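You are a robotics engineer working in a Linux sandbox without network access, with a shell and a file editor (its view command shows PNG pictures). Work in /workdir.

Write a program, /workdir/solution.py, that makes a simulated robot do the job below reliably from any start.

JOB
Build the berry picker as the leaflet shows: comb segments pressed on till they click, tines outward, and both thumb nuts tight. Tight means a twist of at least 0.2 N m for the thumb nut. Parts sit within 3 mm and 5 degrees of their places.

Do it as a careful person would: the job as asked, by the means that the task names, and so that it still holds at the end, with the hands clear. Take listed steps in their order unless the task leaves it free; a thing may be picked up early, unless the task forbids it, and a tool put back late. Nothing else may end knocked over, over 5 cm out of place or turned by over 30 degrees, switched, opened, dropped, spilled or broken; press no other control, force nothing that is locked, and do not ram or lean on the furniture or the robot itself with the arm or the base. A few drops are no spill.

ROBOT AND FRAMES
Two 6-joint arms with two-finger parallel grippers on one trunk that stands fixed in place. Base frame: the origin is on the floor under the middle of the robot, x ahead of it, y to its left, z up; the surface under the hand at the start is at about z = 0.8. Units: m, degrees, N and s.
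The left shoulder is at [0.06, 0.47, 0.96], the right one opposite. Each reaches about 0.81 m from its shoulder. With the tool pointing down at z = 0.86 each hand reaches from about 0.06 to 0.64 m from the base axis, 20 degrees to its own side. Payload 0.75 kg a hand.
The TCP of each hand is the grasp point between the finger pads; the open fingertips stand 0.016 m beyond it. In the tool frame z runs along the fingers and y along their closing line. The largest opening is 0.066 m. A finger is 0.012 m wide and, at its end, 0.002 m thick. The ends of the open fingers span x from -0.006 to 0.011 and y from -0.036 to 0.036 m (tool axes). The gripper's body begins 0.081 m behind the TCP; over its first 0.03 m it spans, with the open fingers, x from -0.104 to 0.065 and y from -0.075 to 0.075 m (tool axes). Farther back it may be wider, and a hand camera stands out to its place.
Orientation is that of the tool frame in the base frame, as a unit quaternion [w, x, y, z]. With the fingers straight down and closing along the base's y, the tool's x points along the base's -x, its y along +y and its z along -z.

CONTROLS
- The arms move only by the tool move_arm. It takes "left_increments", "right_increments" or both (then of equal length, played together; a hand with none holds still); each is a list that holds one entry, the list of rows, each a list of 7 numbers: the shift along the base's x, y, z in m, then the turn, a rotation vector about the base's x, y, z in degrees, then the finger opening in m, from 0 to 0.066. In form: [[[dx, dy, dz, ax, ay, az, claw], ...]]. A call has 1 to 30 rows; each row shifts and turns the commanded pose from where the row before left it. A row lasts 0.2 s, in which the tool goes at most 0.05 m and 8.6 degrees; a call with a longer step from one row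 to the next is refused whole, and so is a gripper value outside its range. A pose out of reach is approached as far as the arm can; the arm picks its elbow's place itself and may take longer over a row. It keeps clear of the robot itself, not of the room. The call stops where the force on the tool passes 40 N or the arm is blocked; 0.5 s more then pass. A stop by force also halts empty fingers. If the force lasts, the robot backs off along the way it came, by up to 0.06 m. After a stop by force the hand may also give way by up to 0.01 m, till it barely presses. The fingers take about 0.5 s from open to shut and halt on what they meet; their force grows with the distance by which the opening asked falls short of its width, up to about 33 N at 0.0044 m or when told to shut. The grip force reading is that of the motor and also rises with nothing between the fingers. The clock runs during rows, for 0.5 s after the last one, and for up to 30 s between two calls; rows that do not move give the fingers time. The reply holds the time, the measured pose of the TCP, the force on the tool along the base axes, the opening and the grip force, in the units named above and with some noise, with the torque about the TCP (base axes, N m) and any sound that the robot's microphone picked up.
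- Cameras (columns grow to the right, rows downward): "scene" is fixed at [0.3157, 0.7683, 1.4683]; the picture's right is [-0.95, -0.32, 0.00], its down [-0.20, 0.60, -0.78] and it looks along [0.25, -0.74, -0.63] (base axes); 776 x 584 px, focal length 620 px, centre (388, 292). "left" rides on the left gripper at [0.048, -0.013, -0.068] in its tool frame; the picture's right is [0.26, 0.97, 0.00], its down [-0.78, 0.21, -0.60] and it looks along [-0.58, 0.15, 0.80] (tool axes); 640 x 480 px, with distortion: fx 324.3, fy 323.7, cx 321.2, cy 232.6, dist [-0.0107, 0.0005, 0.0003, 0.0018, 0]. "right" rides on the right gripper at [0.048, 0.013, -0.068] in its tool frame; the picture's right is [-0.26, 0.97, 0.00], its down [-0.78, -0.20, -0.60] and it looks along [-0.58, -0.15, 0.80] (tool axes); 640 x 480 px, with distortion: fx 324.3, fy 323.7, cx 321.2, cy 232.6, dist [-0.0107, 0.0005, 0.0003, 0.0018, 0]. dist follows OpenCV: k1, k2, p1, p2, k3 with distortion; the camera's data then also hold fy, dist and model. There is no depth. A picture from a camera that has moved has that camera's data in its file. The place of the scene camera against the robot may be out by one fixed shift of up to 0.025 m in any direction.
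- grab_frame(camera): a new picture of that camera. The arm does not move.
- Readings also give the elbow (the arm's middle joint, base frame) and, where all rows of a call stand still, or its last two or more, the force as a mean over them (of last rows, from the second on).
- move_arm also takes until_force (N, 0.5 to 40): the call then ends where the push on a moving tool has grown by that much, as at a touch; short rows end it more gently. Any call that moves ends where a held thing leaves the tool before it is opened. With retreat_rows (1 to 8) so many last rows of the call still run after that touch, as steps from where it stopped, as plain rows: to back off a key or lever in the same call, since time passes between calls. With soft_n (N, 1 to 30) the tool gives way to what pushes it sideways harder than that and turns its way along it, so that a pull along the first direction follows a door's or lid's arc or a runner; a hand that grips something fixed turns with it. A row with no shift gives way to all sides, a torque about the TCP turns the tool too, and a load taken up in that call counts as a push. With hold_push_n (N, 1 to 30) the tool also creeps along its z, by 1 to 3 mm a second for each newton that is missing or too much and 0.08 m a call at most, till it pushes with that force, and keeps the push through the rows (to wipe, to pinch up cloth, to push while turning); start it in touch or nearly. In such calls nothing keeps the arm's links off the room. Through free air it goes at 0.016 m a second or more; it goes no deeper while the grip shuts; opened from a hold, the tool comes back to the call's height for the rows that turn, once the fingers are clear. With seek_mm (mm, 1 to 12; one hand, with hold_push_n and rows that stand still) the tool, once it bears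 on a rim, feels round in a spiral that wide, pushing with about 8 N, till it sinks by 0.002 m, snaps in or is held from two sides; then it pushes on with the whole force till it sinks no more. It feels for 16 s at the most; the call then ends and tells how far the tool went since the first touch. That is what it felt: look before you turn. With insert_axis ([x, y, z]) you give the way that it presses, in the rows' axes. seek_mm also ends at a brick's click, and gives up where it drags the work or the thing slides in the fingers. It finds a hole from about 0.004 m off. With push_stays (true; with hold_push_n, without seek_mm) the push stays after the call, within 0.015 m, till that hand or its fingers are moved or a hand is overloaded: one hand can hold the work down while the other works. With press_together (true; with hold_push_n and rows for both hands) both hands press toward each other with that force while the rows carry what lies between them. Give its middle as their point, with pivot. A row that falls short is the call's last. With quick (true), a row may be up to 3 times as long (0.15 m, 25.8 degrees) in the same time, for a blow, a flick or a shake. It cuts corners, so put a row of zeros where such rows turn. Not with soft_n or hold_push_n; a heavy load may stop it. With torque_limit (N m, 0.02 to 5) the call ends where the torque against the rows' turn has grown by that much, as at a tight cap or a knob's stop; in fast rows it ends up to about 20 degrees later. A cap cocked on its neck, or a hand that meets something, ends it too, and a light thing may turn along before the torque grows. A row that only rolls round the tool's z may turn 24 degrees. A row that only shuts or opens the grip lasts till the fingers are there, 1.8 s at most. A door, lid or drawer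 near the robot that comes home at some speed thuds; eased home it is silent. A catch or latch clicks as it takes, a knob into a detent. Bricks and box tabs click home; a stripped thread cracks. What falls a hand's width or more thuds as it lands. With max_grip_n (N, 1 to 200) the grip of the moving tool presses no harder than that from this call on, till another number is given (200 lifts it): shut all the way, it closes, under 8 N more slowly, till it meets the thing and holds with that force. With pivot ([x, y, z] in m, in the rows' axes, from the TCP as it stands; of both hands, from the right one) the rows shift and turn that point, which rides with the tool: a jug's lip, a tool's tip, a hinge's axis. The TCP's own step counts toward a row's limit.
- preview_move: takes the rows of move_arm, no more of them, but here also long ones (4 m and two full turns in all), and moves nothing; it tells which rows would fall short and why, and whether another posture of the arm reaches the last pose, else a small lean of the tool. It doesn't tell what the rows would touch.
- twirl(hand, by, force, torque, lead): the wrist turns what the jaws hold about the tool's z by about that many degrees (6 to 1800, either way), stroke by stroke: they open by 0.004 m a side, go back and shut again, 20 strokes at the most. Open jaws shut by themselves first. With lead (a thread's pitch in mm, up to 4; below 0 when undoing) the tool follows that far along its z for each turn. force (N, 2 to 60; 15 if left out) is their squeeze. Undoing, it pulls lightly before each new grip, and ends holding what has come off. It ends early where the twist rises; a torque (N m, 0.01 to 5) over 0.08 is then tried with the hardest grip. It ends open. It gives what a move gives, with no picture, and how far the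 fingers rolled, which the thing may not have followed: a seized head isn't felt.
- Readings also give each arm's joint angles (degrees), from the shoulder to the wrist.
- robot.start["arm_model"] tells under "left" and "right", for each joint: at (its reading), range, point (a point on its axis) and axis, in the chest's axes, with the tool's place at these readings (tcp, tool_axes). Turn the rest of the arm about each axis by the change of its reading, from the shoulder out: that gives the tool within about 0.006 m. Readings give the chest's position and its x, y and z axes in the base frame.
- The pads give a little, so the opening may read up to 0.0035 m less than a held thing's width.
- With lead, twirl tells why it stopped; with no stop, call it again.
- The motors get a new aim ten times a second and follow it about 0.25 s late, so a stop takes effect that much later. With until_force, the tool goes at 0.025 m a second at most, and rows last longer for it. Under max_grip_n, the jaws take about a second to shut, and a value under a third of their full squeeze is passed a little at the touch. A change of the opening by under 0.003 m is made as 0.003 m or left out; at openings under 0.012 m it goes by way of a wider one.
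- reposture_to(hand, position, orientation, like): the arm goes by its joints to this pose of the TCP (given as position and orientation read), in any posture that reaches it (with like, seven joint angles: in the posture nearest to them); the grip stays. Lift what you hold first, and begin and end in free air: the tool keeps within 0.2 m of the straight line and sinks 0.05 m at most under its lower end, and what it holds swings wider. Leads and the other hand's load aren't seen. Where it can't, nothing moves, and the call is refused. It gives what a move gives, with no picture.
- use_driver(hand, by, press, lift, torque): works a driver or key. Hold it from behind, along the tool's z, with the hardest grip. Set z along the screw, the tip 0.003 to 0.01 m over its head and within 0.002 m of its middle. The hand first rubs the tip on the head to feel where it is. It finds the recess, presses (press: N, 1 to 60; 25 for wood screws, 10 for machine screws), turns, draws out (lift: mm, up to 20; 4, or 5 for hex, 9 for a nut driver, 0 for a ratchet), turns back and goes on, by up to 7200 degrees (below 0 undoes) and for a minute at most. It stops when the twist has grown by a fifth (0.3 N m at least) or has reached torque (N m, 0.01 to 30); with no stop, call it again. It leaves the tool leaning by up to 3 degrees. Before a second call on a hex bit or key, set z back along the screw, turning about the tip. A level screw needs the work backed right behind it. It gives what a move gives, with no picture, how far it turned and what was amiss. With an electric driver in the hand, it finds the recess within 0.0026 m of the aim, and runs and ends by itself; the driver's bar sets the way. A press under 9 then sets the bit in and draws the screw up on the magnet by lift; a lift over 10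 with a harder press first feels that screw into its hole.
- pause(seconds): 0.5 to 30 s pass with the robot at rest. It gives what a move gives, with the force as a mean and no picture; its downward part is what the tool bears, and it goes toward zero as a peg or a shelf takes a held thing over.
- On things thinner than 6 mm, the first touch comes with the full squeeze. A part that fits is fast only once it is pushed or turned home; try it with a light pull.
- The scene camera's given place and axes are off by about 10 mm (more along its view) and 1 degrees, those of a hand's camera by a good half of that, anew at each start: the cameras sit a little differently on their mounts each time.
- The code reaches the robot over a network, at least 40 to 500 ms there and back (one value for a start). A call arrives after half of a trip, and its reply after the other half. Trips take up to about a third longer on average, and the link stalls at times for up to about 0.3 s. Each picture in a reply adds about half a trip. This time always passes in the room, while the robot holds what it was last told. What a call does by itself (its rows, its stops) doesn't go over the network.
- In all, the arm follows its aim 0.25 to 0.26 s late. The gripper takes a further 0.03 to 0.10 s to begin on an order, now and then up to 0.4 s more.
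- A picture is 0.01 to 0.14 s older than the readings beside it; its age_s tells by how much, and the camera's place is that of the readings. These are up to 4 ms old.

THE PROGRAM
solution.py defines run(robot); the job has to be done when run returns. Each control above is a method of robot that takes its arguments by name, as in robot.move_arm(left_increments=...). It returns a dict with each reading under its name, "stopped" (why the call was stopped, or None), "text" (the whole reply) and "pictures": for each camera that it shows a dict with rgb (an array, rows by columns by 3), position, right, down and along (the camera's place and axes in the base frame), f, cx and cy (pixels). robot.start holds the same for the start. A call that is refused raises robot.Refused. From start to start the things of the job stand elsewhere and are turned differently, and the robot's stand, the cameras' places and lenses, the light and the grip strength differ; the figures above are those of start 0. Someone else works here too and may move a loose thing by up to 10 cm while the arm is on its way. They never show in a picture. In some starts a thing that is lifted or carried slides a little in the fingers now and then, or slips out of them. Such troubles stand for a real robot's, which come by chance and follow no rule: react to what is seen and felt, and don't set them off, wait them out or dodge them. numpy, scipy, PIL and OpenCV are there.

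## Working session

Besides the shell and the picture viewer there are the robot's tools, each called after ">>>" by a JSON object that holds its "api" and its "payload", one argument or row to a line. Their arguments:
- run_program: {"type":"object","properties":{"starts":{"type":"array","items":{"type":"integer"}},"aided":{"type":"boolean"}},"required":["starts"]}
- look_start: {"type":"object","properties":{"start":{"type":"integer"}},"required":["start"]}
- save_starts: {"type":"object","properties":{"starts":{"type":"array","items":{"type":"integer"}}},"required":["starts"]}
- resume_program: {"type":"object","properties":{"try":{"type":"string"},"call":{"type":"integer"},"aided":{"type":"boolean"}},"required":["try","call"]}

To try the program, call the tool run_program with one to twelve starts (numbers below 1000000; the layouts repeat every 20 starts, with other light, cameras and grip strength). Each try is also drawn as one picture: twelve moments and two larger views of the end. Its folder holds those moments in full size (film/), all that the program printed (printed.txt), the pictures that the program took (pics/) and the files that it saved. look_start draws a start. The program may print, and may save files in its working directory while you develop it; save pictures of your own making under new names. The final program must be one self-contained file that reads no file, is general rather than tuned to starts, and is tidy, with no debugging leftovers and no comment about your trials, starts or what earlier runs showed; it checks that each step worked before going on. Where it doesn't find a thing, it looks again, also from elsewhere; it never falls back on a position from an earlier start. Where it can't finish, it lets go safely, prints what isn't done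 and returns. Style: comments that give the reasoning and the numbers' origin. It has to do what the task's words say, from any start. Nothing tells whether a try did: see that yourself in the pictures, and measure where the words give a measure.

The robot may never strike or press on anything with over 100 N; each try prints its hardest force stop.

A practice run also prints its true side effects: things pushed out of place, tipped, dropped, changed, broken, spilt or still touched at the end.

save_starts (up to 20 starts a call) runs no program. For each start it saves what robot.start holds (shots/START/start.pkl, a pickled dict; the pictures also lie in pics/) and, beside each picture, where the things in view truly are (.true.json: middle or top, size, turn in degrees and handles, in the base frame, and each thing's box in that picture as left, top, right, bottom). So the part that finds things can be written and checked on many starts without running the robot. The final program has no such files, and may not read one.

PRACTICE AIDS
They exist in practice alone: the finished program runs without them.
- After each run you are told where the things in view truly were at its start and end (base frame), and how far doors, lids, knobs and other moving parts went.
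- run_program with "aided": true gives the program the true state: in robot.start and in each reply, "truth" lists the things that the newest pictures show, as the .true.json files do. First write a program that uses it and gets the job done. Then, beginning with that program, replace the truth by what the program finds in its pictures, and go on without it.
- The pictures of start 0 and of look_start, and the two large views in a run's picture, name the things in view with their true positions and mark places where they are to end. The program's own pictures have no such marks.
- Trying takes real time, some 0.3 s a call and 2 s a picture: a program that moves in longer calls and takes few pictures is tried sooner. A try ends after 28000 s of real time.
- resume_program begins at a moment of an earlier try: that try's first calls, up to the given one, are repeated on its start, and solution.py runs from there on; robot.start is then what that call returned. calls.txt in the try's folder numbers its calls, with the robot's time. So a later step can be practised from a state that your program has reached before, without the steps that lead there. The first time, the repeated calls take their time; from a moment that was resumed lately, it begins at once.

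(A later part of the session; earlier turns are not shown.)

```bash
cd /workdir && cat src/e_plan.py
```

```text
# ---------------------------------------------------------------------------
# Planning: which hand takes a part how, and which way it goes.
# ---------------------------------------------------------------------------
class Part:
    def __init__(self, kind, T):
        self.kind, self.shape, self.T = kind, SHAPES[kind], T
        self.seat = None        # its pose on the floor, once it is built in
        self.lost = False       # whether it has to be searched for
        self.turns = 0.0        # how far a nut has been screwed on
        self.fast = False       # whether a comb has clicked, a nut is tight, or the gate hangs true


# Places to pinch, in mm: the closing axis, the width there, a point midway between the pads,
# how far the fingertips reach past that point, and a price for being off the part's middle.
# The tips stay above a comb's tines and above the bar's underside, where the combs will be.
PINCHES = dict(
    comb=[(X, 22, (0, 0, 12.5), 5, 0), (Y, 17, (0, 0, 9), 5, 0.3)],
    bar=[(X, 19.6, (0, y, 25), 4, (y / 40) ** 2) for y in (-40, -20, 0, 20, 40)],
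    side=[(Y, 13, (x, 0, z), 10, ((x - 5) / 45) ** 2) for x, z in ((-45, 43), (-12, 51), (0, 51), (28, 51))],
    back=[(X, 12, (0, y, 51), 10, (y / 35) ** 2) for y in (-30, -15, 0, 15, 30)],
    gate=[(X, 7.8, (0, y, 48), 12, (y / 35) ** 2) for y in (-30, -15, 0, 15, 30)],
    lid=[(Y, 22, (x, 0, 41.5), 10, (x / 25) ** 2) for x in (-20, 0, 20)],
    nut=[(X, 26, (0, 0, 10), 6, 0)])
# More of them, for parts that have fallen over.
LOW_PINCHES = dict(
    comb=[(Z, 18, (0, 0, 9), 8, 0)],
    bar=[(X, 19.6, (0, 0, 22), 4, 1), (Z, 9, (0, 0, 23.5), 7, 0)],
    side=[(Z, WALL, (x, 0, 31), 4, ((x - 5) / 20) ** 2) for x in (-10, 3, 25)] + [(Y, 13, (5, 0, 14), 10, 2)],
    back=[(Z, WALL, (0, y, 31), 4, (y / 20) ** 2) for y in (-18, 0, 18)],
    gate=[(Z, 51.9, (0, y, 26), 0.5, (y / 20) ** 2) for y in (-20, 0, 20)],
    nut=[(X, 26, (0, 0, 10), 4, 2)])
ELBOW_LEAST = 29 * DEG      # any straighter, and the elbow no longer follows its aim
TILT_MOST = 50 * DEG        # any more, and the camera or the bracket meets the board
STOPOVER_RISE = 0.03
TRAVEL_HEIGHT = 0.08        # over all that may lie about unseen; the racks' walls end at 68 mm


class Grasp:
    """A way to hold a part: the tool's pose in the part's frame."""

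    def __init__(self, axis, width, point, depth, price, lean):
        along = rot(axis * lean * DEG) @ (X if axis[2] else -Z)
        turn = np.c_[np.cross(axis, along), axis, along]
        depth -= 4 * abs(np.sin(lean * DEG))   # the tips' edge is 10 mm long, so its corner dips in a lean
        self.T = pose(np.array(point) * MM + along * depth * MM - turn @ TIP, turn)
        self.point, self.width, self.price, self.lean = np.array(point) * MM, width * MM, price, lean
        self.opening = min(round(self.width + 14 * MM, 3), OPEN)


@functools.lru_cache(None)
def grasps_of(kind):
    """All grasps in which the hand does not run into the part itself."""
    grasps = [Grasp(side * axis, *figures, lean) for axis, *figures in PINCHES[kind] + LOW_PINCHES.get(kind, [])
              for side in (-1, 1) for lean in (*range(-45, 46, 5), *range(60, 301, 15))]
    return [g for g in grasps if clearance(make_hand(g.opening), g.T, SHAPES[kind], np.eye(4)) > 1 * MM]


def strain(arm, tools, tilt_most=TILT_MOST):
    """How ill a stack of tool poses suits an arm; inf if it cannot take them."""
    q = arm.joints_for(tools)
    tilt = np.arccos(np.clip(-tools[..., 2, 2], -1, 1))
    low = np.array([-100 * DEG, -60 * DEG, ELBOW_LEAST, -100 * DEG, 15 * DEG, -168 * DEG])
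    high = np.array([100, 66, 145, 100, 121, 168]) * DEG
    cost = (tilt / (22 * DEG)) ** 2 + (np.maximum(50 * DEG - q[..., 2], 0) / (14 * DEG)) ** 2
    cost = cost + (np.maximum(q[..., 2] - 130 * DEG, 0) / (4 * DEG)) ** 2     # folded, the hand nears the trunk
    for posture in arm.shunned:
        cost = cost + 2.5 * np.exp(-(((q - posture) / (30 * DEG)) ** 2).sum(-1))
    return np.where(((q > low) & (q < high)).all(-1) & (tilt < tilt_most), cost, np.inf)


def room(shape, T, parts):
    return min([clearance(shape, T, part.shape, part.T) for part in parts] + [20 * MM])


def arm_room(arm, q, gap, parts):
    """The least room round the hand and the forearm at joint angles q."""
    tool, elbow, wrist = arm.chain(q + arm.errors[:6], joints=True)
    footing = arm.footing()
    forearm = apply(footing, np.linspace(elbow, wrist, 8))
    tall = [p.shape.distance(apply(inv(p.T), forearm), 0.1) - 35 * MM for p in parts if p.kind == 'surroundings']
    return min([room(make_hand(gap), footing @ tool, parts), *tall])


class Station:
    """A pose in which a part is picked up or put down, and the poses on its way down to it."""

    def __init__(self, kind, T, parts, way=None):
        self.kind, self.T, self.parts = kind, T, parts
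        way = way or [shifted(T, Z * STOPOVER_RISE)]
        self.way = np.array([*way, *glide(way[-1], shifted(T, Z * 10 * MM), 30 * MM)])
        self.known = {}

    def strains(self, arm):
        """For each grasp and each twin pose of the part."""
        holds = twins(self.kind)[None] @ np.array([g.T for g in grasps_of(self.kind)])[:, None]
        return np.max([strain(arm, T @ holds) for T in (self.T, *self.way[:-1:2])], axis=0)

    def best(self, arm, grasp, strains):
        """The least cost of a grasp here, tight places counted in, and the part's twin pose for it."""
        if (arm, grasp) not in self.known:
            best = np.inf, None
            for i in np.argsort(strains):
                if strains[i] >= best[0]:
                    break
                twin = twins(self.kind)[i]
                cost = strains[i] + self.tightness(arm, grasp.opening, twin @ grasp.T)
                if cost < best[0]:
                    best = cost, self.T @ twin
            self.known[arm, grasp] = best
        return self.known[arm, grasp]

    def tightness(self, arm, opening, hold):
        # The fingertips come near the board and the neighbours by design; the rest of the hand
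        # is judged on the way down as well, where it wants more room.
        low = arm_room(arm, arm.joints_for(self.T @ hold), opening, self.parts)
        if low < 0.3 * MM:
            return np.inf
        high = min(arm_room(arm, q, opening, self.parts) for q in arm.joints_for(self.way @ hold))
        return np.inf if high < 2.5 * MM else 0.3 * soft(low, 3 * MM, 0) + 2 * soft(high, 9 * MM, 2 * MM)


class Anywhere:
    """Stands in for a station of which only the way that the part lies is known."""

    def __init__(self, kind, quarters):
        self.kind, self.rests = kind, [rest for rest in rests_of(kind) if rest.quarters == quarters]

    def strains(self, arm):
        ups = np.vstack([(rest.T @ twins(self.kind))[:, 2, :3] for rest in self.rests])
        return np.where(np.array([-g.T[:3, 2] for g in grasps_of(self.kind)]) @ ups.T > np.cos(TILT_MOST), 0, np.inf)

    def best(self, arm, grasp, strains):
        return strains.min(), None


def way_in(kind, T, rider=np.eye(4)):
    """The poses on a part's way to its seat at T, or those of what rides with it."""
    return [T @ flat(x * MM, 0, z * MM, yaw * DEG) @ rider for x, z, yaw in WAYS_IN[kind]]


class Carry:
    """One hand takes a part from one pose to another."""

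    def __init__(self, arm, grasp, start, end, cost):
        self.arm, self.grasp, self.start, self.end, self.cost = arm, grasp, start, end, cost
        self.seat = None        # the end in the floor's frame, if the part is built in there


def plan_carry(arms, start, end, limit=np.inf):
    """The cheapest carry from one station to another, or None."""
    grasps, offers, best = grasps_of(start.kind), [], None
    for arm in arms:
        a, b = start.strains(arm), end.strains(arm)
        hopes = a.min(1) + b.min(1) + [g.price for g in grasps]
        offers += [(hopes[i], arm, grasps[i], a[i], b[i]) for i in np.flatnonzero(hopes < limit)]
    for hope, arm, grasp, a, b in sorted(offers, key=lambda offer: offer[0]):
        if hope >= limit:
            break
        at_end, end_pose = end.best(arm, grasp, b)
        if at_end < limit:
            at_start, start_pose = start.best(arm, grasp, a)
            if at_start + at_end + grasp.price < limit:
                limit = at_start + at_end + grasp.price
                best = Carry(arm, grasp, start_pose, end_pose, limit)
    return best


def varied_grasps(arms, station):
    """For each arm and each lean the cheapest grasp that suits a station, as (cost, arm, grasp)."""
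    grasps, found = grasps_of(station.kind), {}
    for arm in arms:
        strains = station.strains(arm)
        hopes = strains.min(1) + [g.price for g in grasps]
        for i in np.argsort(hopes)[:np.isfinite(hopes).sum()]:
            key = arm, *grasps[i].T[:3, 1:3].round(2).ravel()
            if key not in found and (grasps[i].lean % 10 == 0 or grasps[i].lean % 45 == 0):
                cost = station.best(arm, grasps[i], strains[i])[0] + grasps[i].price
                if cost < np.inf:
                    found[key] = cost, arm, grasps[i]
    return list(found.values())


def free_spots(rest, board, parts):
    """Free poses all over the board for a part that lies in a given way. Each has a price for
    being near other things, or near the front, where the table ends with the board."""
    shape, cell, half = rest.shape, 2 * MM, SHAPES['board'].high[:2]
    free = np.ones((2 * half / cell).astype(int), np.uint8)
    for part in parts:
        if part.kind != 'board':
            for corners in part.shape.corners:
                cells = (apply(inv(board) @ part.T, corners)[:, :2] + half) / cell
                cv2.fillConvexPoly(free, cv2.convexHull(np.round(cells[:, ::-1]).astype(np.int32)), 0)
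    distance = cv2.distanceTransform(free, cv2.DIST_L2, 5) * cell
    spots = np.array([flat(x, y, 0, yaw) for yaw in np.arange(0, 2 * np.pi, 20 * DEG)
                      for x in np.arange(-0.195, 0.15, 0.015) for y in np.arange(-0.3, 0.31, 0.015)])
    footprint = np.array(list(itertools.product(*[np.linspace(low, high, int((high - low) / 0.012) + 2)
                                                  for low, high in zip(shape.low[:2], shape.high[:2])])))
    points = np.swapaxes(spots[:, :2, :2] @ footprint.T, 1, 2) + spots[:, None, :2, 3]
    on_board = (np.abs(points) < half - 4 * MM).all((1, 2))
    cells = ((points[on_board] + half) / cell).astype(int)
    spots, rooms = spots[on_board], distance[cells[..., 0], cells[..., 1]].min(1)
    prices = 1.5 * soft(rooms, 30 * MM, 12 * MM) + 2 * soft(spots[:, 0, 3] + half[0], 110 * MM, 30 * MM)
    return board @ spots[rooms > 12 * MM] @ rest.T, prices[rooms > 12 * MM]


def plan_stopover(arms, start, end, board, keep_off, limit=np.inf, rest=None):
    """A carry to a free spot on the board from which a second carry gets to the end station
    (if there is one). Returns the cost of both and the first carry."""
    spots, extras = free_spots(rest or rests_of(start.kind)[0], board, [*start.parts, *keep_off])
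    hopes = extras = extras + 1.5 * np.linalg.norm(spots[:, :3, 3] - start.T[:3, 3], axis=1)
    for station in (start, end) if end else (start,):
        hopes = hopes + np.min([cost + strain(arm, shifted(spots @ grasp.T, Z * STOPOVER_RISE))
                                for cost, arm, grasp in varied_grasps(arms, station)]
                               + [np.full(len(spots), np.inf)], axis=0)
    best = None
    for tried, i in enumerate(np.argsort(hopes)[:80]):
        if hopes[i] >= limit or (best and tried >= 10):
            break
        stop = Station(start.kind, spots[i], start.parts)
        first = plan_carry(arms, start, stop, limit - extras[i])
        second = first and end and plan_carry(arms, stop, end, limit - extras[i] - first.cost)
        if first and (second or not end):
            limit, best = extras[i] + first.cost + (second.cost if end else 0), first
    return limit, best


def plan_righting(arms, start, board, keep_off):
    """A carry that turns a fallen part a quarter toward upright: the hand takes it leaning one way
    and puts it down leaning the other. Failing that, a carry to where this can be done."""
    quarters = rest_of(start).quarters
    for left in (quarters - 1, quarters):
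        onward = Anywhere(start.kind, left - 1) if left else None
        limit, best = np.inf, None
        for rest in rests_of(start.kind):
            if rest.quarters == left and (not onward or onward.rests):
                limit, carry = plan_stopover(arms, start, onward, board, keep_off, limit, rest)
                best = carry or best
        if best:
            return best
    return None


def plan_touch(arms, points, parts):
    """How the shut fingertips get at some points from above: an arm, the tool's pose at the first
    point, and the end of the tips' edge that touches."""
    offers = []
    for heading, lean in itertools.product(range(0, 360, 30), range(-45, 46, 15)):
        turn = rot(Z * heading * DEG) @ DOWN @ rot(Y * lean * DEG)
        corner = TIP - X * 5 * MM * np.sign(round(turn[2, 0], 2))
        tools = np.array([pose(point + Z * rise - turn @ corner, turn)
                          for rise in (0, STOPOVER_RISE) for point in points])
        offers += [(strain(arm, tools).max(), arm, tools, corner) for arm in arms]
    for cost, arm, tools, corner in sorted(offers, key=lambda offer: offer[0]):
        if cost < np.inf and min(arm_room(arm, q, 0.0, parts) for q in arm.joints_for(tools)) > 2 * MM:
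            return arm, tools[0], corner
    raise Trouble('no fingertip gets there')


NUT_OPENING = 0.042


def plan_strokes(arms, T, parts):
    """How to turn a nut at T: an arm, a grasp, and the first and last angle of a clockwise stroke.

    An upright tool seldom reaches that far, so the hand leans and swings round the rod."""
    angles, best, plan = -np.arange(48) * 15 * DEG, np.inf, None
    for arm, grasp in itertools.product(arms, [g for g in grasps_of('nut') if g.T[0, 1] > 0 and not g.price]):
        tools = np.array([T @ flat(0, 0, 0, angle) @ grasp.T for angle in angles])
        costs, q = strain(arm, tools), arm.joints_for(tools)
        for i in np.flatnonzero(costs[:24] < best):
            costs[[i, i + 24]] += np.interp(arm_room(arm, q[i], NUT_OPENING, parts) / MM, (1.9, 2, 5), (1e3, 3, 0))
        for first, count in itertools.product(range(24), range(3, 13)):
            span = slice(first, first + count + 1)
            cost = costs[span].max() + 24 / count
            if cost < min(best, 1e3) and np.abs(np.diff(q[span], axis=0)).max() < 40 * DEG:
                best, plan = cost, (arm, grasp, angles[first], angles[first + count])
    return plan


def viewpoint(arm, target, eye, parts, up):
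    """Joint angles with the camera at eye and the target in its picture, or None.
    up is how far above the picture's middle, in focal lengths; the fingertips are at about 0.2."""
    lens, ray = arm.lens(), unit(target - eye)
    square = Rotation.align_vectors([ray], [lens[:3, :3] @ unit(np.array([0, -up, 1]))])[0].as_matrix()
    turns = [rot(ray * roll) @ square for roll in np.arange(0, 360, 10) * DEG]
    tools = np.array([pose(eye - turn @ lens[:3, 3], turn) for turn in turns])
    q = arm.joints_for(tools)
    costs = strain(arm, tools, 75 * DEG) + ((q - arm.q) ** 2).sum(1) / 4
    for i in np.argsort(costs)[:np.isfinite(costs).sum()]:
        if arm_room(arm, q[i], OPEN, parts) > 15 * MM:
            return q[i]
    return None


def raised(arm, q, height):
    """Joint angles with the tool at least that high, drawn in and tilted as far as the reach demands."""
    T = arm.tool_at(q)
    if T[2, 3] >= height:
        return q
    T[2, 3] = height
    inward = unit((apply(arm.footing(), arm.shoulder) - T[:3, 3]) * (1, 1, 0))
    while arm.joints_for(T)[2] < min(q[2], 45 * DEG) - 0.1 * DEG:
        T = shifted(T, inward * 4 * MM)
    q = arm.joints_for(T)
    q[4] = min(q[4], PITCH_MOST - 2 * DEG)
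    return q


def plan_way(arm, goal, parts):
    """Rows of joint angles from where the arm is to the goal: up, across as low as is safe,
    and down. None if there is no such way."""
    gap = round(max(arm.gap, arm.grip), 3)
    riders = [(make_hand(gap), np.eye(4))] + ([(arm.load.shape, arm.hold)] if arm.load else [])
    corners = np.vstack([apply(T, shape.hull) for shape, T in riders])

    def room_at(q):
        tool = arm.tool_at(q)
        return min([arm_room(arm, q, gap, parts)] + [room(shape, tool @ T, parts) for shape, T in riders[1:]])

    ends = [(apply(arm.tool_at(q), corners), room_at(q)) for q in (arm.q, goal)]

    def is_clear(rows):
        for q in [q for a, b in zip(rows, rows[1:]) for q in ((a + b) / 2, b)]:
            points = apply(arm.tool_at(q), corners)
            aside = [np.linalg.norm((points - there)[:, :2], axis=1).max() for there, _ in ends]
            # Near its ends a way need not have more room than they have.
            wanted = min(12 * MM, *[least - 1 * MM + 0.1 * far for far, (_, least) in zip(aside, ends)]) - slack
            if (min(aside) > 60 * MM and points[:, 2].min() < TRAVEL_HEIGHT) or room_at(q) < wanted:
                return False
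        return True

    def straight(a, b):
        return [] if a is b else list(arm.joints_for(glide(arm.tool_at(a), arm.tool_at(b), 30 * MM)))

    def climb(q, height):
        """Straight up if it can; else first back along the fingers, or aslant to some side."""
        T = arm.tool_at(q)
        if T[2, 3] >= height:
            return [q]
        ways = [Z, -T[:3, 2], *[Z + rot(Z * angle * DEG) @ X * 0.4 for angle in range(0, 360, 45)]]
        for via in [q] + [arm.joints_for(shifted(T, way * min(length, height - T[2, 3])))
                          for length in (0.05, 0.12) for way in ways]:
            if via[2] >= min(q[2], ELBOW_LEAST):
                rows = [q] + straight(q, via) + straight(via, raised(arm, via, height))
                if is_clear(rows):
                    return rows
        return None

    for slack, height in itertools.product((0, 3 * MM), (0, *np.arange(0.06, 0.37, 0.025))):
        up = climb(arm.q, height)
        down = up and climb(goal, height)
        if down and is_clear([up[-1]] + joint_line(up[-1], down[-1])):
            # The arm lags a quarter of a second, so it waits at the corners.
            return up[1:] + up[1:][-1:] + joint_line(up[-1], down[-1]) + down[::-1] * (len(down) > 1)
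    return None
```

```bash
cd /workdir && cat src/h_act.py
```

```text
# ---------------------------------------------------------------------------
# Handling: picking, putting down, building in and tightening.
# ---------------------------------------------------------------------------
RAMP, HOVER = 17 * MM, 5 * MM       # above an entry: where the slide down begins, and its last halt
# A nut slides onto its rod till it is 6 mm above the plate; the thread is M6.
NUT_TRAVEL, NUT_PITCH = 6 * MM, 1 * MM
NUT_LIFT = 1.5 * MM                 # keeps the leaning fingertips off the plate
NUT_PUSH = 3                        # N, so that the thread catches and the floor stays put
# N m: a twist that stands out from the joints' friction, the 0.2 asked for with a margin for
# that friction, and about the most that the pads pass on before they slip.
SEATING_TWIST, TIGHT_TWIST, FULL_TWIST = 0.14, 0.26, 0.32


class Handler(Bench):
    def squeeze(self, arm, opening):
        arm.grip = min(round(opening, 3), OPEN)
        arm.send([arm.aim] * 2)

    def has_hold(self, arm, grasp):
        """The pads give, so the opening reads up to 3.5 mm less than the part's width."""
        return -4 * MM < arm.gap - grasp.width < 2 * MM

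    def take_hold(self, part, carry):
        """Looks at a part from two heights, comes down on it and shuts the fingers."""
        arm, grasp = carry.arm, carry.grasp
        tool = carry.start @ grasp.T
        in_part = inv(part.T) @ tool
        arm.grip = OPEN
        self.go(arm, raised(arm, arm.joints_for(tool), tool[2, 3] + 55 * MM))
        self.sight_loose(arm, arm.photo(), part, 4.0)
        arm.grip = grasp.opening
        arm.line(arm.ramp(part.T @ in_part, TIP)(20 * MM), shift=10 * MM, rest=2)
        tool = self.sight_loose(arm, arm.photo(), part, 1.5) @ in_part
        ramp = arm.ramp(tool, TIP)
        arm.poise(ramp, 20 * MM)
        arm.step_down(ramp, 8 * MM)
        say('   hover', between(ramp(8 * MM), arm.tool) / SC)
        arm.adapt(ramp(8 * MM))
        arm.step_down(ramp, 0)
        say('   at part', between(ramp(0), arm.tool) / SC)
        if arm.tool[2, 3] - tool[2, 3] > 4 * MM:
            raise Missing(part, 'is not met by the fingers as it should be')
        if part.kind == 'gate' and rest_of(part).quarters:
            arm.push(2, TIP)    # its edge is only 4 mm high, so the tips feel for the board
        self.squeeze(arm, 0.0)
        say('   gap', arm.gap, grasp.width)
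        if not self.has_hold(arm, grasp):
            self.squeeze(arm, max(grasp.opening, arm.gap + 8 * MM))
            raise Missing(part, 'is not between the fingers')
        # The pads have drawn the part into their middle and turned it square to them.
        pads = pose(apply(inv(grasp.T), grasp.point))
        slid = between(pads, inv(arm.tool) @ tool @ pads) * (1, 0, 1, 0, 1, 0)
        arm.load, arm.carry, arm.pressed = part, carry, False
        arm.hold = arm.taken = nudge(pads, slid) @ inv(grasp.T @ pads)

    def lift(self, arm, rise):
        """Straight up; a held part that is on the picker comes clear of all its pegs."""
        if arm.load and room(arm.load.shape, arm.tool @ arm.hold, [self.floor, *self.built()]) < 10 * MM:
            clear = (SEATS[arm.load.kind][0][2] + WAYS_IN[arm.load.kind][0][1]) * MM
            rise = max(rise, clear - apply(arm.tool @ arm.hold, arm.load.shape.hull)[:, 2].min())
        if rise > 0:
            arm.line(shifted(arm.tool, Z * rise), shift=6 * MM, rest=2)

    def pick(self, part, carry):
        say('carry', part.kind, carry.arm.name, round(carry.cost, 1), 'lean', carry.grasp.lean, carry.start[:3, 3], carry.end[:3, 3])
        self.take_hold(part, carry)
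        self.lift(carry.arm, STOPOVER_RISE)
        self.sight_load(carry.arm, carry.arm.photo())

    def let_go(self, arm):
        self.squeeze(arm, arm.gap + 11 * MM)
        arm.line(shifted(arm.tool, Z * 40 * MM), shift=8 * MM)

    def drag(self, arm, way):
        """Slides what the fingers grip over the board, bearing on it lightly.
        Returns the shift and turn that the hand has made."""
        before = arm.tool
        arm.line(shifted(before, way - Z * 3 * MM), shift=6 * MM, rest=2)
        arm.relax()
        say('   DRAG', way / MM, (arm.tool[:3, 3] - before[:3, 3]) / MM)
        return flat(*arm.tool[:2, 3], 0, yaw_of(arm.tool @ inv(before))) @ flat(*-before[:2, 3], 0)

    def touch(self, arm, tool, corner):
        """Sets the shut fingertips down on something."""
        self.squeeze(arm, 0.0)
        ramp = arm.ramp(tool, corner)
        arm.poise(ramp, RAMP)
        arm.ease_down(ramp, RAMP, -2 * MM)

    def draw_out(self, part):
        """A low part that no hand can grip where it lies is drawn into the open by the fingertips."""
        others = self.besides(part, self.board)
        spot = apply(part.T, min(grasps_of(part.kind), key=lambda grasp: grasp.price).point)
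        spot[2] = part.shape.heights(part.T, spot[None])[0]

        def cost(way):
            end = Station(part.kind, shifted(part.T, way), self.besides(part))
            carry = plan_carry(self.arms, end, end)
            least = min(room(part.shape, T, others) for T in glide(part.T, end.T))
            over_edge = (np.abs(apply(inv(self.board.T), spot + way)) > self.board.shape.high - 30 * MM)[:2].any()
            risk = soft(least, 1 * MM, -3 * MM) + over_edge
            return (carry.cost if carry else 30) + 50 * np.linalg.norm(way) + 40 * risk
        ways = [rot(Z * angle) @ X * self.chance.uniform(0.03, 0.09) for angle in np.arange(0, 360, 15) * DEG]
        way = min(ways, key=cost)
        arm, tool, corner = plan_touch(self.arms, [spot, spot + way / 2, spot + way], others)
        say('DRAW OUT', part.kind, arm.name, spot / MM, way / MM)
        arm.grip = 0.02
        self.go(arm, arm.joints_for(shifted(tool, Z * STOPOVER_RISE)))
        self.touch(arm, tool, corner)
        arm.push(5, corner)
        arm.bear_along(arm.joints_for(glide(arm.tool, shifted(arm.tool, way), 5 * MM)), 5, corner)
        arm.relax()
        self.lift(arm, 40 * MM)
        self.find_again(part)

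    def check_reach(self, arm, tool):
        """A part that has turned in the fingers may call for a pose that the plan did not foresee."""
        q = arm.joints_for(tool)
        too_near = arm_room(arm, q, round(arm.gap, 3), self.besides()) < -3 * MM
        if too_near or q[2] < ELBOW_LEAST - 6 * DEG or q[4] > PITCH_MOST or abs(q[5]) > ROLL_MOST:
            raise Trouble('the %s sits too crooked in the fingers' % arm.load.kind)

    def put_down(self, arm, T, anyhow=False):
        """Sets the held part down at T. With anyhow it lets go also where the part is borne too
        early, and leaves it to be examined."""
        part = arm.load
        self.check_reach(arm, T @ inv(arm.hold))
        self.go(arm, arm.joints_for(shifted(T @ inv(arm.hold), Z * STOPOVER_RISE)))
        self.sight_load(arm, arm.photo())
        tool = T @ inv(arm.hold)
        self.check_reach(arm, tool)
        ramp = arm.ramp(tool, TIP)
        arm.poise(ramp, RAMP)
        arm.ease_down(ramp, RAMP, -3 * MM)
        say('   put down', between(tool, arm.tool) / SC)
        if arm.tool[2, 3] - tool[2, 3] > 6 * MM and not anyhow:
            raise Trouble('the %s meets something before it is down' % part.kind)
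        arm.relax()
        reached = arm.tool @ arm.hold
        part.T = pose(np.r_[reached[:2, 3], T[2, 3]], rot(Z * yaw_of(reached @ inv(T))) @ T[:3, :3])
        part.lost, arm.load = anyhow, None
        self.let_go(arm)

    def set_aside(self, arm):
        """Puts the held part on whatever free spot suits the way it sits in the fingers."""
        for rest in rests_of(arm.load.kind):
            spots, prices = free_spots(rest, self.board.T, self.besides() + self.spaces())
            spots = (spots[:, None] @ twins(arm.load.kind)[:None if rest.quarters else 1]).reshape(-1, 4, 4)
            tools = spots @ inv(arm.hold)
            costs = (strain(arm, tools, 85 * DEG) + 5 * np.repeat(prices, len(spots) // max(len(prices), 1))
                     + 3 * np.linalg.norm(tools[:, :3, 3] - arm.tool[:3, 3], axis=1) + self.chance.random(len(spots)))
            for i in np.argsort(costs)[:min(np.isfinite(costs).sum(), 500)]:
                if arm_room(arm, arm.joints_for(tools[i]), round(arm.gap + 12 * MM, 3), self.besides()) > 0:
                    return self.put_down(arm, spots[i], anyhow=True)
        raise Trouble('there is no place to put the %s down' % arm.load.kind)

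    def gauge(self, arm, seat, sure=False):
        """Looks at the held part and the floor in one picture, so that the arm's errors drop out.
        Returns the tool's pose that brings the part to its seat. Down among its like a part may not
        stand out, so it has to be seen only if sure is set."""
        picture = arm.photo()
        if not self.sight_load(arm, picture) and sure:
            raise Trouble('the %s is not to be seen in the fingers' % arm.load.kind)
        return self.sight_floor(arm, picture) @ seat @ inv(arm.hold)

    def holds_fast(self, arm):
        """Tries a comb with a light pull. One that is on its studs takes the floor along, and is set down again."""
        low = arm.tool
        arm.relax()
        arm.line(shifted(low, Z * 18 * MM), shift=6 * MM, rest=2)
        picture, shape, A = arm.photo(), self.assembly(), adjoint(arm.carry.seat)
        stays, follows = (self.sight(arm, picture, shape, T, doubt, [self.floor, *self.built()]).score for T, doubt in (
            (self.floor.T, lying_doubt(self.floor.T, 3, 1.5)),
            (arm.tool @ inv(low) @ self.floor.T, A @ spread(2, (1.5, 5, 1.5)) @ A.T)))
        say('   TUG stays %.2f follows %.2f' % (stays, follows))
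        if follows > max(stays, FAIR_FIT):
            arm.line(low, shift=4 * MM, rest=2)
            return True
        return False

    def press_for_click(self, arm, point):
        """Presses ever harder, as a push fit takes up to 25 N; tells whether it has clicked."""
        for force in range(12, 29, 4):
            if arm.clicked or not arm.push(force, point):
                break
            say('   push', force, apply(arm.tool, point) / MM, arm.reply[arm.name + '_wrist_force'], brief(arm.reply))
        return arm.clicked

    def press_on_top(self, comb):
        """For a comb that is on its studs but has not clicked: fingers that hold it by its ends may
        catch on its neighbour, so the shut fingers press on its top."""
        short = 5 * MM      # where a comb stops before it clicks
        top = apply(comb.T, Z * (comb.shape.high[2] + short))
        arm, tool, corner = plan_touch(self.arms, [top], self.besides(comb))
        on_floor, arm.grip, arm.clicked = inv(self.floor.T) @ tool, OPEN, False
        self.go(arm, arm.joints_for(shifted(tool, Z * STOPOVER_RISE)))
        tool = self.sight_floor(arm, arm.photo()) @ on_floor
        self.touch(arm, tool, corner)
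        comb.fast = self.press_for_click(arm, corner) or apply(arm.tool - tool, corner)[2] < 1.5 * MM - short
        say('   ON TOP', arm.name, comb.fast, apply(arm.tool - tool, corner) / MM)
        arm.relax()
        self.lift(arm, 40 * MM)
        if not comb.fast:
            raise Trouble('the comb does not click')

    def press_home(self, arm, seat, seated):
        """Takes a part that is threaded on all the way down; tells whether it has got there."""
        kind, point = arm.load.kind, apply(arm.hold, arm.carry.grasp.point)
        if kind == 'comb':
            if not (self.press_for_click(arm, point) or self.holds_fast(arm)):
                raise Trouble('the comb has missed its studs')
            return True
        above = arm.tool[2, 3] - seated[2, 3]
        if kind != 'nut':
            arm.ease_down(arm.ramp(shifted(seated, Z * above), TIP), 0, -above - 4 * MM)
        say('   seat', (arm.tool[:3, 3] - seated[:3, 3]) / MM, arm.reply[arm.name + '_wrist_force'], brief(arm.reply))
        if kind != 'gate':
            arm.push(5, point)
        off = apply(arm.tool - self.gauge(arm, seat), point)
        say('   SEATED', kind, off / MM)
        return off[2] < 3.5 * MM + NUT_TRAVEL * (kind == 'nut')

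    def thread(self, arm, seat, seated, stage):
        """Brings the held part's holes over their pegs and a few mm down onto them, at its last
        stage all the way. seated is the tool's pose for the seat; its latest figure is returned."""
        kind = arm.load.kind
        entry, points = (np.array(figures) * MM for figures in ENTRIES[kind][stage])
        # Combs stand 1 mm apart, so each comes down aslant from its free side.
        neighbours = [p.seat[:2, 3] for p in self.built() if p.kind == kind == 'comb']
        drift = self.floor.T[:2, :2] @ unit(seat[:2, 3] - np.mean(neighbours, 0)) / 4 if neighbours else (0, 0)

        def ramp():
            middle = apply(arm.hold, points.mean(0))
            return arm.ramp(shifted(seated, Z * entry + offset), middle, drift, 0 if stage else 0.03 * DEG)

        def miss(height):
            return apply(arm.tool @ arm.hold, points) - apply(ramp()(height) @ arm.hold, points)

        # A comb that has missed is soon askew in the fingers, and is better taken anew.
        for attempt in range(3 if kind == 'comb' else 6):
            # After two misses the aim spirals outward; the pegs' tips guide a hole from 1.5 mm off.
            offset = rot(Z * 2.4 * attempt) @ X * 0.7 * MM * np.sqrt(max(attempt - 1, 0))
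            for loop in range(4):
                self.check_reach(arm, seated)
                arm.poise(ramp(), RAMP)
                arm.step_down(ramp(), HOVER)
                arm.adapt(ramp()(HOVER))
                say('   hover', miss(HOVER).mean(0) / MM, rotvec(arm.tool @ inv(ramp()(HOVER))) / DEG)
                if loop and miss(HOVER)[:, 2].mean() > 8 * MM:
                    raise Trouble('the %s is held up on its way in' % kind)
                seated = self.gauge(arm, seat)
                off = miss(HOVER)
                say('   miss', (off / MM).round(1).tolist())
                if np.linalg.norm(off[:, :2], axis=1).max() < 1.3 * MM and -2.5 * MM < off[:, 2].min() < 8 * MM:
                    break
            arm.step_down(ramp(), 0)
            arm.ease_down(ramp(), 0, -6 * MM)
            arm.pressed = True
            for force in (6, 9) if kind == 'comb' else (3,):     # a comb's holes are a close fit
                if miss(0)[:, 2].mean() > -3.5 * MM:
                    arm.push(force, apply(arm.hold, points.mean(0)))
            say('   ENTRY', kind, attempt, 'loops', loop + 1, 'sunk', (-miss(0) / MM).round(1).tolist(), arm.reply[arm.name + '_wrist_force'], brief(arm.reply))
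            # On the pegs' tips a part sinks by about 1 mm; once it is on them, by 4 mm or more.
            *aside, height = miss(0).mean(0)
            is_on = height < -2.5 * MM
            if kind == 'comb':
                is_on = arm.clicked or (is_on and np.hypot(*aside) < 2.5 * MM) or self.holds_fast(arm)
            elif is_on:
                # The hand also sinks when the part turns in the fingers, which only a picture tells.
                seated = self.gauge(arm, seat)
                say('   CHECK', (-miss(0) / MM).round(1).tolist())
                is_on = miss(0)[:, 2].max() < -1.8 * MM and miss(0)[:, 2].mean() < -3 * MM
            if is_on and (stage + 1 < len(ENTRIES[kind]) or self.press_home(arm, seat, seated)):
                return seated
        raise Trouble('the %s does not go on' % kind)

    def build_in(self, arm, place):
        """Brings the held part to its place on the floor and presses it home."""
        kind, seat = arm.load.kind, arm.carry.seat
        twin, arm.clicked = inv(place) @ seat, False
        self.check_reach(arm, self.floor.T @ seat @ inv(arm.hold))
        self.go(arm, arm.joints_for(way_in(kind, self.floor.T @ place, twin @ inv(arm.hold))[0]))
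        seated = self.gauge(arm, seat, sure=True)
        if len(WAYS_IN[kind]) > 1:
            self.check_reach(arm, seated)
            way = way_in(kind, seated @ arm.hold @ inv(twin), twin @ inv(arm.hold))
            arm.anchor(arm.aim_for(arm.joints_for(way[0]), np.zeros(6)))
            for T in way:
                arm.line(T, shift=6 * MM, turn=4 * DEG, rest=2)
                say('   way in', between(T, arm.tool) / SC, arm.reply[arm.name + '_wrist_force'])
        for stage in range(len(ENTRIES[kind])):
            seated = self.thread(arm, seat, seated, stage)
        if kind != 'gate':
            arm.relax()

    def inspect(self, arm, part):
        """Checks that a part which the hand has let go of sits within 3 mm and 5 degrees of its seat."""
        # From between the fingers the gate is seen edge on, so it is looked at from the front.
        picture = part.kind == 'gate' and self.look_aslant(arm, 0.16, 45, 62, apply(part.T, Z * 0.04)) or arm.photo()
        guess = arm.expect(picture.q, self.sight_floor(arm, picture) @ part.seat)
        if part.kind == 'comb':     # its click tells
            return
        others = self.in_the_way(arm, picture, part.shape, guess, [part])
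        play = spread((0.7, 2.0 if part.kind == 'gate' else 0.7, 0.7), 0.7)
        home, off = (fit(picture, part.shape, guess, doubt, others) for doubt in (play, spread((1.5, 1.5, 5), 3)))
        way = between(guess, off.T)
        say('   INSPECT', part.kind, '%.2f %.2f n%d' % (home.score, off.score, home.count), between(guess, home.T) / SC, way / SC)
        far = np.linalg.norm(apply(off.T - guess, part.shape.middle)) > 3 * MM or np.linalg.norm(way[3:]) > 5 * DEG
        if max(home.score, off.score) < FAIR_FIT or (far and off.score > home.score + 0.2):
            part.seat, part.T = None, nudge(part.T, way)
            raise Missing(part, 'does not sit in its place')

    def tighten(self, nut):
        """Runs a nut down its rod in long strokes, then pulls it tight in a short one."""
        seat = pose(np.r_[nut.seat[:2, 3], SEATS['nut'][0][2] * MM])
        plan = plan_strokes(self.arms, self.floor.T @ shifted(seat, Z * NUT_LIFT), self.besides(nut))
        if plan is None:
            raise Trouble('no hand can turn the nut')
        arm, grasp, first, last = plan
        say('strokes', arm.name, grasp.lean, first / DEG, last / DEG)
        point, floor, began = apply(inv(grasp.T), grasp.point), self.floor.T, self.floor.T
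        short = (first + last) / 2 + np.linspace(17.5, -17.5, 8) * DEG
        angle = short[0]

        def path(end, rise=0.0):
            """Joint angles for a swing from the present angle. The hand follows the nut only half
            of its way down, so that it ends well clear of the plate."""
            nonlocal angle
            height = NUT_LIFT + (nut.seat[2, 3] - seat[2, 3]) / 2 + rise
            angles, angle = np.linspace(angle, end, int(abs(end - angle) / (7.5 * DEG)) + 2)[1:], end
            return arm.joints_for(np.array([floor @ seat @ flat(0, 0, height, a) @ grasp.T for a in angles]))

        def turn_to(end, push):
            """Returns the twist about the rod. It is taken from the moment about the tool's own
            axis, as the last joint has the least friction."""
            qs = path(end)
            if not arm.bear_along(qs, push, point):
                raise Trouble('the hand was stopped at the nut')
            axis = arm.chain(arm.q)[:3, 2]
            say('      turn %.0f tool %.2f up %.2f' % (end / DEG, arm.reply[arm.name + '_moment'] @ axis / axis[2], arm.reply[arm.name + '_moment'][2]), arm.gap, arm.reply[arm.name + '_wrist_force'], between(arm.tool_at(qs[-1]), arm.tool) / SC)
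            return arm.reply[arm.name + '_moment'] @ axis / axis[2]

        def stroke(angles, enough):
            """Grips, turns through the angles till the twist is enough, and lets go. Returns the twist."""
            nonlocal floor
            arm.follow(path(angles[0], 1 * MM), rest=0)
            arm.anchor(arm.aims_along(path(angle))[0])
            floor = self.sight_floor(arm, arm.photo())
            nut_report(self, arm)
            if abs(between(began, floor)[5]) > 8 * DEG:
                raise Missing(self.floor, 'has turned with the nut')
            arm.grip = 0.0
            arm.follow(path(angle), rest=0)
            if not self.has_hold(arm, grasp):
                raise Trouble('the fingers missed the nut')
            peak = 0.0
            for end in angles[1:]:
                nut.turns += (angle - end) / (2 * np.pi)
                peak = max(peak, turn_to(end, NUT_PUSH) - idle)
                if peak > enough:
                    break
            say('   STROKE total %.2f peak %.2f' % (nut.turns, peak), arm.reply[arm.name + '_gripper_force'], brief(arm.reply))
            nut.seat = shifted(seat, Z * max(NUT_TRAVEL - nut.turns * NUT_PITCH, 0))
            arm.relax()
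            self.squeeze(arm, NUT_OPENING)
            return peak

        arm.grip = NUT_OPENING
        self.go(arm, path(angle, 35 * MM)[0])
        floor = self.sight_floor(arm, arm.photo())
        arm.line(arm.tool_at(path(angle, 4 * MM)[0]), shift=8 * MM, rest=0)
        arm.anchor(arm.aims_along(path(angle))[0])
        idle = np.mean([turn_to(end, 0) for end in short[1:7]][1:])     # what the open hand reads
        twist, pulls = 0.0, 0
        while nut.turns < 9 and pulls < 5:
            if twist > SEATING_TWIST:
                twist = stroke(short, FULL_TWIST)
                pulls += twist > SEATING_TWIST
                if twist > TIGHT_TWIST:
                    nut.fast = True
                    print('The thumb nut is tight, at about %.2f N m.' % twist)
                    nut_report(self, arm)
                    self.lift(arm, 40 * MM)
                    return self.sight_floor(arm, arm.photo())    # the last pull may have turned the picker
            else:
                # For the last two turns the twist is read every 20 degrees.
                pieces = 1 if nut.turns < 4 else round((first - last) / (20 * DEG))
                twist = stroke(np.linspace(first, last, pieces + 1), SEATING_TWIST)
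        raise Trouble('the nut does not get tight')

    def gate_offset(self, gate):
        """How far the gate hangs off the middle, as seen from the front, under the handle plate.
        In the shade there a middling fit counts too, once a second look agrees with it."""
        target = apply(gate.T, Z * 30 * MM)
        arm, eye, offsets = self.arm_for(target), self.floor.T[:3, :3] @ (-0.13, 0, 0.1), []
        for _ in range(4):
            picture = self.look(arm, target, eye + self.chance.uniform(-0.01, 0.01, 3))
            if not picture:
                continue
            guess = arm.expect(picture.q, self.sight_floor(arm, picture) @ gate.seat)
            found = fit(picture, SHAPES['flap'], guess, spread((1.2, 2, 0.1), (0.2, 1, 0.3)))
            note('GATE', found, between(guess, found.T))
            report(self)
            depth, offset = between(guess, found.T)[:2]
            if found.score > FAIR_FIT and abs(depth) < 4.5 * MM and abs(offset) < 6 * MM:
                if found.score > GOOD_FIT + 0.1 or any(abs(offset - other) < 0.6 * MM for other in offsets):
                    return offset
                offsets.append(offset)
        raise Trouble('the gate is not to be made out')

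    def push_axle(self, gate, y):
        """Pushes an end of the gate's axle inward with a corner of the shut fingertips, till that is at y."""
        side = np.sign(y)
        turn, corner = rot(-X * side * 45 * DEG) @ rot(-Z * side * 90 * DEG) @ DOWN, TIP - X * 5 * MM
        home = pose(apply(gate.seat, Z * 48.5 * MM + Y * y) - turn @ corner, turn)
        arm = min(self.arms, key=lambda arm: strain(arm, self.floor.T @ home))
        beside, arm.grip = shifted(home, Y * side * 12 * MM), OPEN
        self.go(arm, arm.joints_for(self.floor.T @ shifted(beside, (Y * side * 20 + Z * 40) * MM)))
        floor = self.sight_floor(arm, arm.photo())
        self.squeeze(arm, 0.0)
        ramp = arm.ramp(floor @ beside, corner)
        arm.poise(ramp, RAMP)
        arm.step_down(ramp, 0)
        say('   BESIDE', arm.name, apply(inv(floor) @ arm.tool, corner) / MM)
        arm.line(floor @ home, shift=3 * MM, rest=2)
        say('   FLUSH', apply(inv(floor) @ arm.tool, corner) / MM, arm.reply[arm.name + '_wrist_force'])
        arm.line(floor @ beside, shift=5 * MM)
        self.lift(arm, 50 * MM)

    def settle_gate(self, gate):
        """While the nuts are turned, the gate starts to swing and creeps along its axle, where it has
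        over 3 mm of play either way. A push to just past the middle puts an end to both."""
        reach = 67.2 * MM       # the leaning tips meet a centred axle at about 68 mm
        offset = self.gate_offset(gate)
        for _ in range(5):
            self.push_axle(gate, np.copysign(reach, offset))
            before, offset = offset, self.gate_offset(gate)
            centred = abs(offset) < 1.8 * MM
            if centred and abs(offset - before) > 0.4 * MM:
                gate.fast = True
                return print('The gate hangs %.1f mm off the middle.' % abs(offset / MM))
            too_far = not centred and offset * before < 0
            reach += 0.5 * MM if too_far else -0.5 * MM
        raise Trouble('the gate hangs off the middle')
```

```bash
cd /workdir && cat src/i_job.py src/z_run.py; cat w/dry.py
```

```text
# ---------------------------------------------------------------------------
# The job: the leaflet's steps, each tried till it has worked.
# ---------------------------------------------------------------------------
# Where the floor suits both arms best (base frame), and from how far off that makes no odds.
HANDY, NEAR_ENOUGH = np.array([0.385, -0.035, 0.8]), 0.055
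ATTEMPTS = 9
STOPOVER_COST = 2.5


class Builder(Handler):
    rack_drawn = False

    def handy_place(self):
        """Where the floor is to be slid, if it lies at the edge of the arms' reach."""
        way = apply(self.arms[0].footing(), HANDY) * (1, 1, 0)
        return pose(unit(way) * np.clip(np.linalg.norm(way) - NEAR_ENOUGH, 0, 0.1))

    def spaces(self):
        """The room that the picker takes up: where it is, and on the way that it has yet to slide."""
        way = glide(self.floor.T, self.handy_place(), 40 * MM, np.pi) if self.free_seats('bar') else []
        return [Part('space', T) for T in (self.floor.T, *way)]

    def intruders(self):
        return [p for p in self.loose() if room(p.shape, p.T, self.spaces()) < 4 * MM]

    def blockers(self, kind, seat):
        way = [self.floor.T @ seat, *way_in(kind, self.floor.T @ seat)]
        return [p for p in self.loose() if min(room(SHAPES[kind], T, [p]) for T in way) < 4 * MM]

    def station(self, part):
        return Station(part.kind, part.T, self.besides(part))

    def shift(self, part, carry):
        self.pick(part, carry)
        self.put_down(carry.arm, carry.end)

    def tidy(self, kind, seat):
        """Rights what has fallen over, and moves away what lies where the picker needs room.
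        Parts of the kind that comes next may stay there, unless they block each other's way."""
        for _ in range(12):
            blocking = self.blockers(kind, seat)
            may_stay = [p for p in self.loose(kind) if p not in blocking or [p] == blocking]
            plans = itertools.chain(
                ((p, plan_righting(self.arms, self.station(p), self.board.T, self.spaces()))
                 for p in self.loose() if rest_of(p).quarters),
                ((p, plan_stopover(self.arms, self.station(p), None, self.board.T, self.spaces())[1])
                 for p in blocking + self.intruders() if p not in may_stay))
            plan = next((plan for plan in plans if plan[1]), None)
            if plan is None:
                return
            say('TIDY')
            self.shift(*plan)

    def plan_step(self, kind, seat):
        """The handiest part for a seat, its next carry, and whether that ends at the seat."""
        parts = [p for p in self.loose(kind) if kind == 'gate' or not rest_of(p).quarters]
        best, plan = np.inf, None
        for group in (self.blockers(kind, seat), self.intruders(), parts):
            for part in [p for p in parts if p in group]:
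                start, rest = self.station(part), rest_of(part)
                turn = LAID_FLAT if rest.quarters else np.eye(4)
                end = Station(kind, self.floor.T @ seat @ turn, start.parts, way_in(kind, self.floor.T @ seat, turn))
                carry = plan_carry(self.arms, start, end, best)
                if carry:
                    best, plan = carry.cost, (part, carry, True)
                if best > STOPOVER_COST and not (kind == 'gate' and carry):     # the gate stands on a narrow edge
                    cost, carry = plan_stopover(self.arms, start, end, self.board.T, self.spaces(),
                                                best - STOPOVER_COST, rest)
                    if carry:
                        best, plan = cost + STOPOVER_COST, (part, carry, False)
            if plan:
                break
        return plan

    def draw_rack_nearer(self):
        """The back may stand out of reach; then its rack is drawn in by the gate, which stands in
        front of it. Just once and by 35 mm, as nothing may end 5 cm out of place."""
        gates = [p for p in self.loose('gate') if room(p.shape, p.T, [q for q in self.parts if q.kind == 'rack']) < 0]
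        carry = gates and not self.rack_drawn and plan_carry(self.arms, self.station(gates[0]), self.station(gates[0]))
        if not carry:
            return False
        arm = carry.arm
        self.take_hold(gates[0], carry)
        self.rack_drawn, arm.load, at = True, None, gates[0].T[:3, 3]
        moved = self.drag(arm, unit((apply(arm.footing(), arm.shoulder) - at) * (1, 1, 0)) * 35 * MM)
        for part in self.parts:
            if part.kind in ('rack', 'back', 'gate') and np.linalg.norm(part.T[:3, 3] - at) < 0.08:
                part.T = moved @ part.T
        self.let_go(arm)
        return True

    def seat_load(self, arm, seat):
        """Builds the held part in. While the hand has the floor by it, that is slid nearer."""
        self.build_in(arm, seat)
        way = self.handy_place()[:3, 3] - self.floor.T[:3, 3]
        slide = self.free_seats('bar') and np.linalg.norm(way) > 20 * MM and not self.intruders()
        part, arm.load = arm.load, None
        part.fast = part.kind == 'comb' and arm.clicked
        part.seat = shifted(seat, Z * NUT_TRAVEL * (part.kind == 'nut'))
        part.T = self.floor.T @ part.seat
        if slide:
            self.move_floor(self.drag(arm, way) @ self.floor.T)
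        self.let_go(arm)
        self.inspect(arm, part)

    def fill_seat(self, kind, seat):
        """Builds in the handiest part of a kind, by way of a free spot if need be."""
        for _ in range(5):
            for arm in self.arms:
                if arm.load:
                    return self.seat_load(arm, seat)
            if not self.loose(kind):
                self.survey()
            self.tidy(kind, seat)
            plan = self.plan_step(kind, seat)
            if plan is None:
                low = [p for p in self.loose(kind) if apply(p.T, p.shape.hull)[:, 2].max() < 45 * MM]
                if low:
                    self.draw_out(low[0])
                elif not (kind == 'back' and self.loose(kind) and self.draw_rack_nearer()):
                    raise Trouble('no %s can be brought to its place' % kind)
                continue
            part, carry, direct = plan
            if not direct:
                self.shift(part, carry)
                continue
            carry.seat = inv(self.floor.T) @ carry.end
            if kind == 'lid':
                # The plate will hide the picker from the hand's camera, so the empty hand looks first.
                carry.arm.grip = OPEN
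                self.go(carry.arm, carry.arm.joints_for(way_in(kind, carry.end, carry.grasp.T)[0]))
                self.sight_floor(carry.arm, carry.arm.photo())
            self.pick(part, carry)
        raise Trouble('the %s gets no nearer to its place' % kind)

    def withdraw(self):
        """Takes the hands straight up from the work."""
        for arm in self.arms:
            if not arm.load and arm.grip < 0.01:
                self.squeeze(arm, arm.gap + 12 * MM)
            self.lift(arm, min(0.04, 0.15 - arm.tool[2, 3]))

    def empty_hands(self):
        for arm in self.arms:
            if arm.load:
                self.set_aside(arm)

    def recover(self, attempt):
        """Clears up after a mishap and finds what is lost; every third time it takes stock anew.
        If merely the floor has moved, the held part stays in the hand."""
        self.withdraw()
        keep = attempt == 1 and self.floor.lost
        if self.floor.lost:
            self.find_floor_again()
        if not keep:
            self.empty_hands()
        for part in [p for p in self.parts if p.lost]:
            self.find_again(part)
        if attempt % 3 == 0:
            self.parts = [p for p in self.parts if p not in self.loose()]
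            self.survey()

    def persist(self, done, step, *arguments):
        """Tries a step till it is done, each time in other postures if there are any."""
        for arm in self.arms:
            arm.shunned = []
        for attempt in range(ATTEMPTS):
            try:
                if attempt:
                    self.recover(attempt)
                if not done():
                    step(*arguments)
                return
            except Trouble as trouble:
                print('Trying again:', trouble)
                for arm in self.arms:
                    arm.shunned.append(arm.q)
                on_trouble(self)
        raise Trouble('a step has gone wrong %d times' % ATTEMPTS)

    def build(self):
        fasten = dict(comb=self.press_on_top, nut=self.tighten)
        for kind in SEATS:
            for seat in self.free_seats(kind):
                count = len(self.built())
                self.persist(lambda: len(self.built()) > count, self.fill_seat, kind, seat)
                print('In its place:', NAMES[kind])
                report(self); checkpoint(self, kind)
                for part in self.built():
                    if part.kind in fasten and not part.fast:
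                        self.persist(lambda: part.fast, fasten[part.kind], part)
                        report(self); checkpoint(self, 'fast')
        gate = next(p for p in self.built() if p.kind == 'gate')
        self.persist(lambda: gate.fast, self.settle_gate, gate)

    def undone(self):
        doubts = dict(comb='has not clicked', nut='is not tight', gate='may hang off the middle')
        counts = {kind: len(self.free_seats(kind)) for kind in SEATS}
        return (['%d x %s not built in' % (count, NAMES[kind]) for kind, count in counts.items() if count]
                + ['a %s %s' % (NAMES[p.kind], doubts[p.kind])
                   for p in self.built() if p.kind in doubts and not p.fast])

    def lower_and_release(self, arm):
        """The last resort: down till something bears the held part, so that it does not fall."""
        for _ in range(30):
            height = arm.tool[2, 3]
            arm.line(shifted(arm.tool, -Z * 12 * MM), shift=4 * MM, rest=2)
            if height - arm.tool[2, 3] < 3 * MM:
                break
        arm.load.T, arm.load = arm.tool @ arm.hold, None
        self.let_go(arm)

    def hands_clear(self):
        """Puts down what is still held, and takes both hands away from the work."""
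        for attempt in range(4):
            try:
                self.withdraw()
                for arm in self.arms:
                    if arm.load:
                        (self.set_aside if attempt < 2 else self.lower_and_release)(arm)
                for arm in self.arms:
                    self.travel(arm, arm.park)
                return
            except Trouble as trouble:
                print('While clearing the hands:', trouble)


def run(robot):
    builder = Builder(robot)
    try:
        builder.get_ready()
        builder.build()
    except Exception as error:      # whatever it is, the hands have to let go safely
        print('Giving up:', error)
    builder.hands_clear()
    undone = builder.undone()
    print('Not done: ' + '; '.join(undone) if undone else 'The berry picker is built.')
# plan-only dry run over layouts
from eng import *
import eng,sys,time,pickle
class R:
    pass
class Dry(Builder):
    def travel(s,arm,q):
        if plan_way(arm,q,s.besides()) is None: s.log.append('NOWAY')
        arm.q=q
    def take_hold(s,part,c):
        arm=c.arm;tool=c.start@c.grasp.T;arm.grip=arm.gap=OPEN
        s.go(arm,raised(arm,arm.joints_for(tool),tool[2,3]+.055))
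        arm.load=part;arm.carry=c;arm.hold=inv(c.grasp.T);arm.gap=c.grasp.width;arm.grip=0;arm.q=arm.joints_for(tool)
        s.log.append('%s%s%.0f'%(part.kind[:3:2],arm.name[0].upper(),c.cost));s.lifts+=1
    def lift(s,arm,rise): arm.q=arm.joints_for(shifted(arm.tool,Z*rise))
    def touch(s,arm,tool,corner): arm.q=arm.joints_for(tool);arm.gap=arm.grip=0;s.t0=tool;s.log.append('DRAW')
    def find_again(s,p):
        a=min(s.arms,key=lambda a:a.tool[2,3]);p.T=shifted(p.T,(a.tool[:3,3]-s.t0[:3,3])*(1,1,0))
    def sight_load(s,*a): return True
    def sight_floor(s,*a): return s.floor.T
    def inspect(s,*a): pass
    def let_go(s,arm): arm.gap=arm.grip=arm.gap+.01;s.lift(arm,.04)
    def drag(s,arm,way):
        T=shifted(arm.tool,way);s.log.append('[drag %.0f%s]'%(np.linalg.norm(way)/MM,'' if min(arm_room(arm,q,.02,[p for p in s.besides() if p.seat is None and p.kind not in('floor','gate')]) for q in arm.joints_for(glide(arm.tool,T)))>.004 else ' HIT'));arm.q=arm.joints_for(T);return pose(way)
    def put_down(s,arm,T,anyhow=False):
        s.check_reach(arm,T@inv(arm.hold));s.go(arm,arm.joints_for(shifted(T@inv(arm.hold),Z*.03)));arm.load.T=T;arm.load=None;s.log[-1]+='>'
    def build_in(s,arm,place):
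        p=arm.load;seat=arm.carry.seat;F=s.floor.T;s.check_reach(arm,F@seat@inv(arm.hold))
        s.go(arm,arm.joints_for(way_in(p.kind,F@place)[0]@inv(place)@seat@inv(arm.hold)))
        arm.q=arm.joints_for(F@seat@inv(arm.hold))
eng.say=lambda *a:None
Arm.photo=Arm.relax=lambda s:None
Arm.push=lambda *a:None
def _b(s,p,*a): s.q=p[-1]
Arm.bear_along=_b
def dry(i):
    r=R();r.start=pickle.load(open(f'/workdir/shots/{i}/start.pkl','rb'));b=Dry(r);F=true_layout(b,i);b.log=[];b.lifts=0
    for a in b.arms: a.base=inv(F);a.q=a.park
    return b
if __name__=='__main__':
  for i in map(int,sys.argv[1].split(',')):
    b=dry(i);t0=time.time()
    for kind in SEATS:
        for seat in b.free_seats(kind):
            try: b.fill_seat(kind,seat)
            except Trouble as e:
                b.log.append('!!%s!!'%e)
                for a in b.arms: a.load=None
    for n in b.built():
        if n.kind=='nut':
            p=plan_strokes(b.arms,b.floor.T@pose(np.r_[n.seat[:2,3],.0815]),b.besides(n));b.log.append('%s%d/%.0f'%(p[0].name[0],p[1].lean,(p[2]-p[3])/DEG) if p else 'NOTURN')
    print(i,b.lifts,' '.join(b.log),round(time.time()-t0),flush=True)
```

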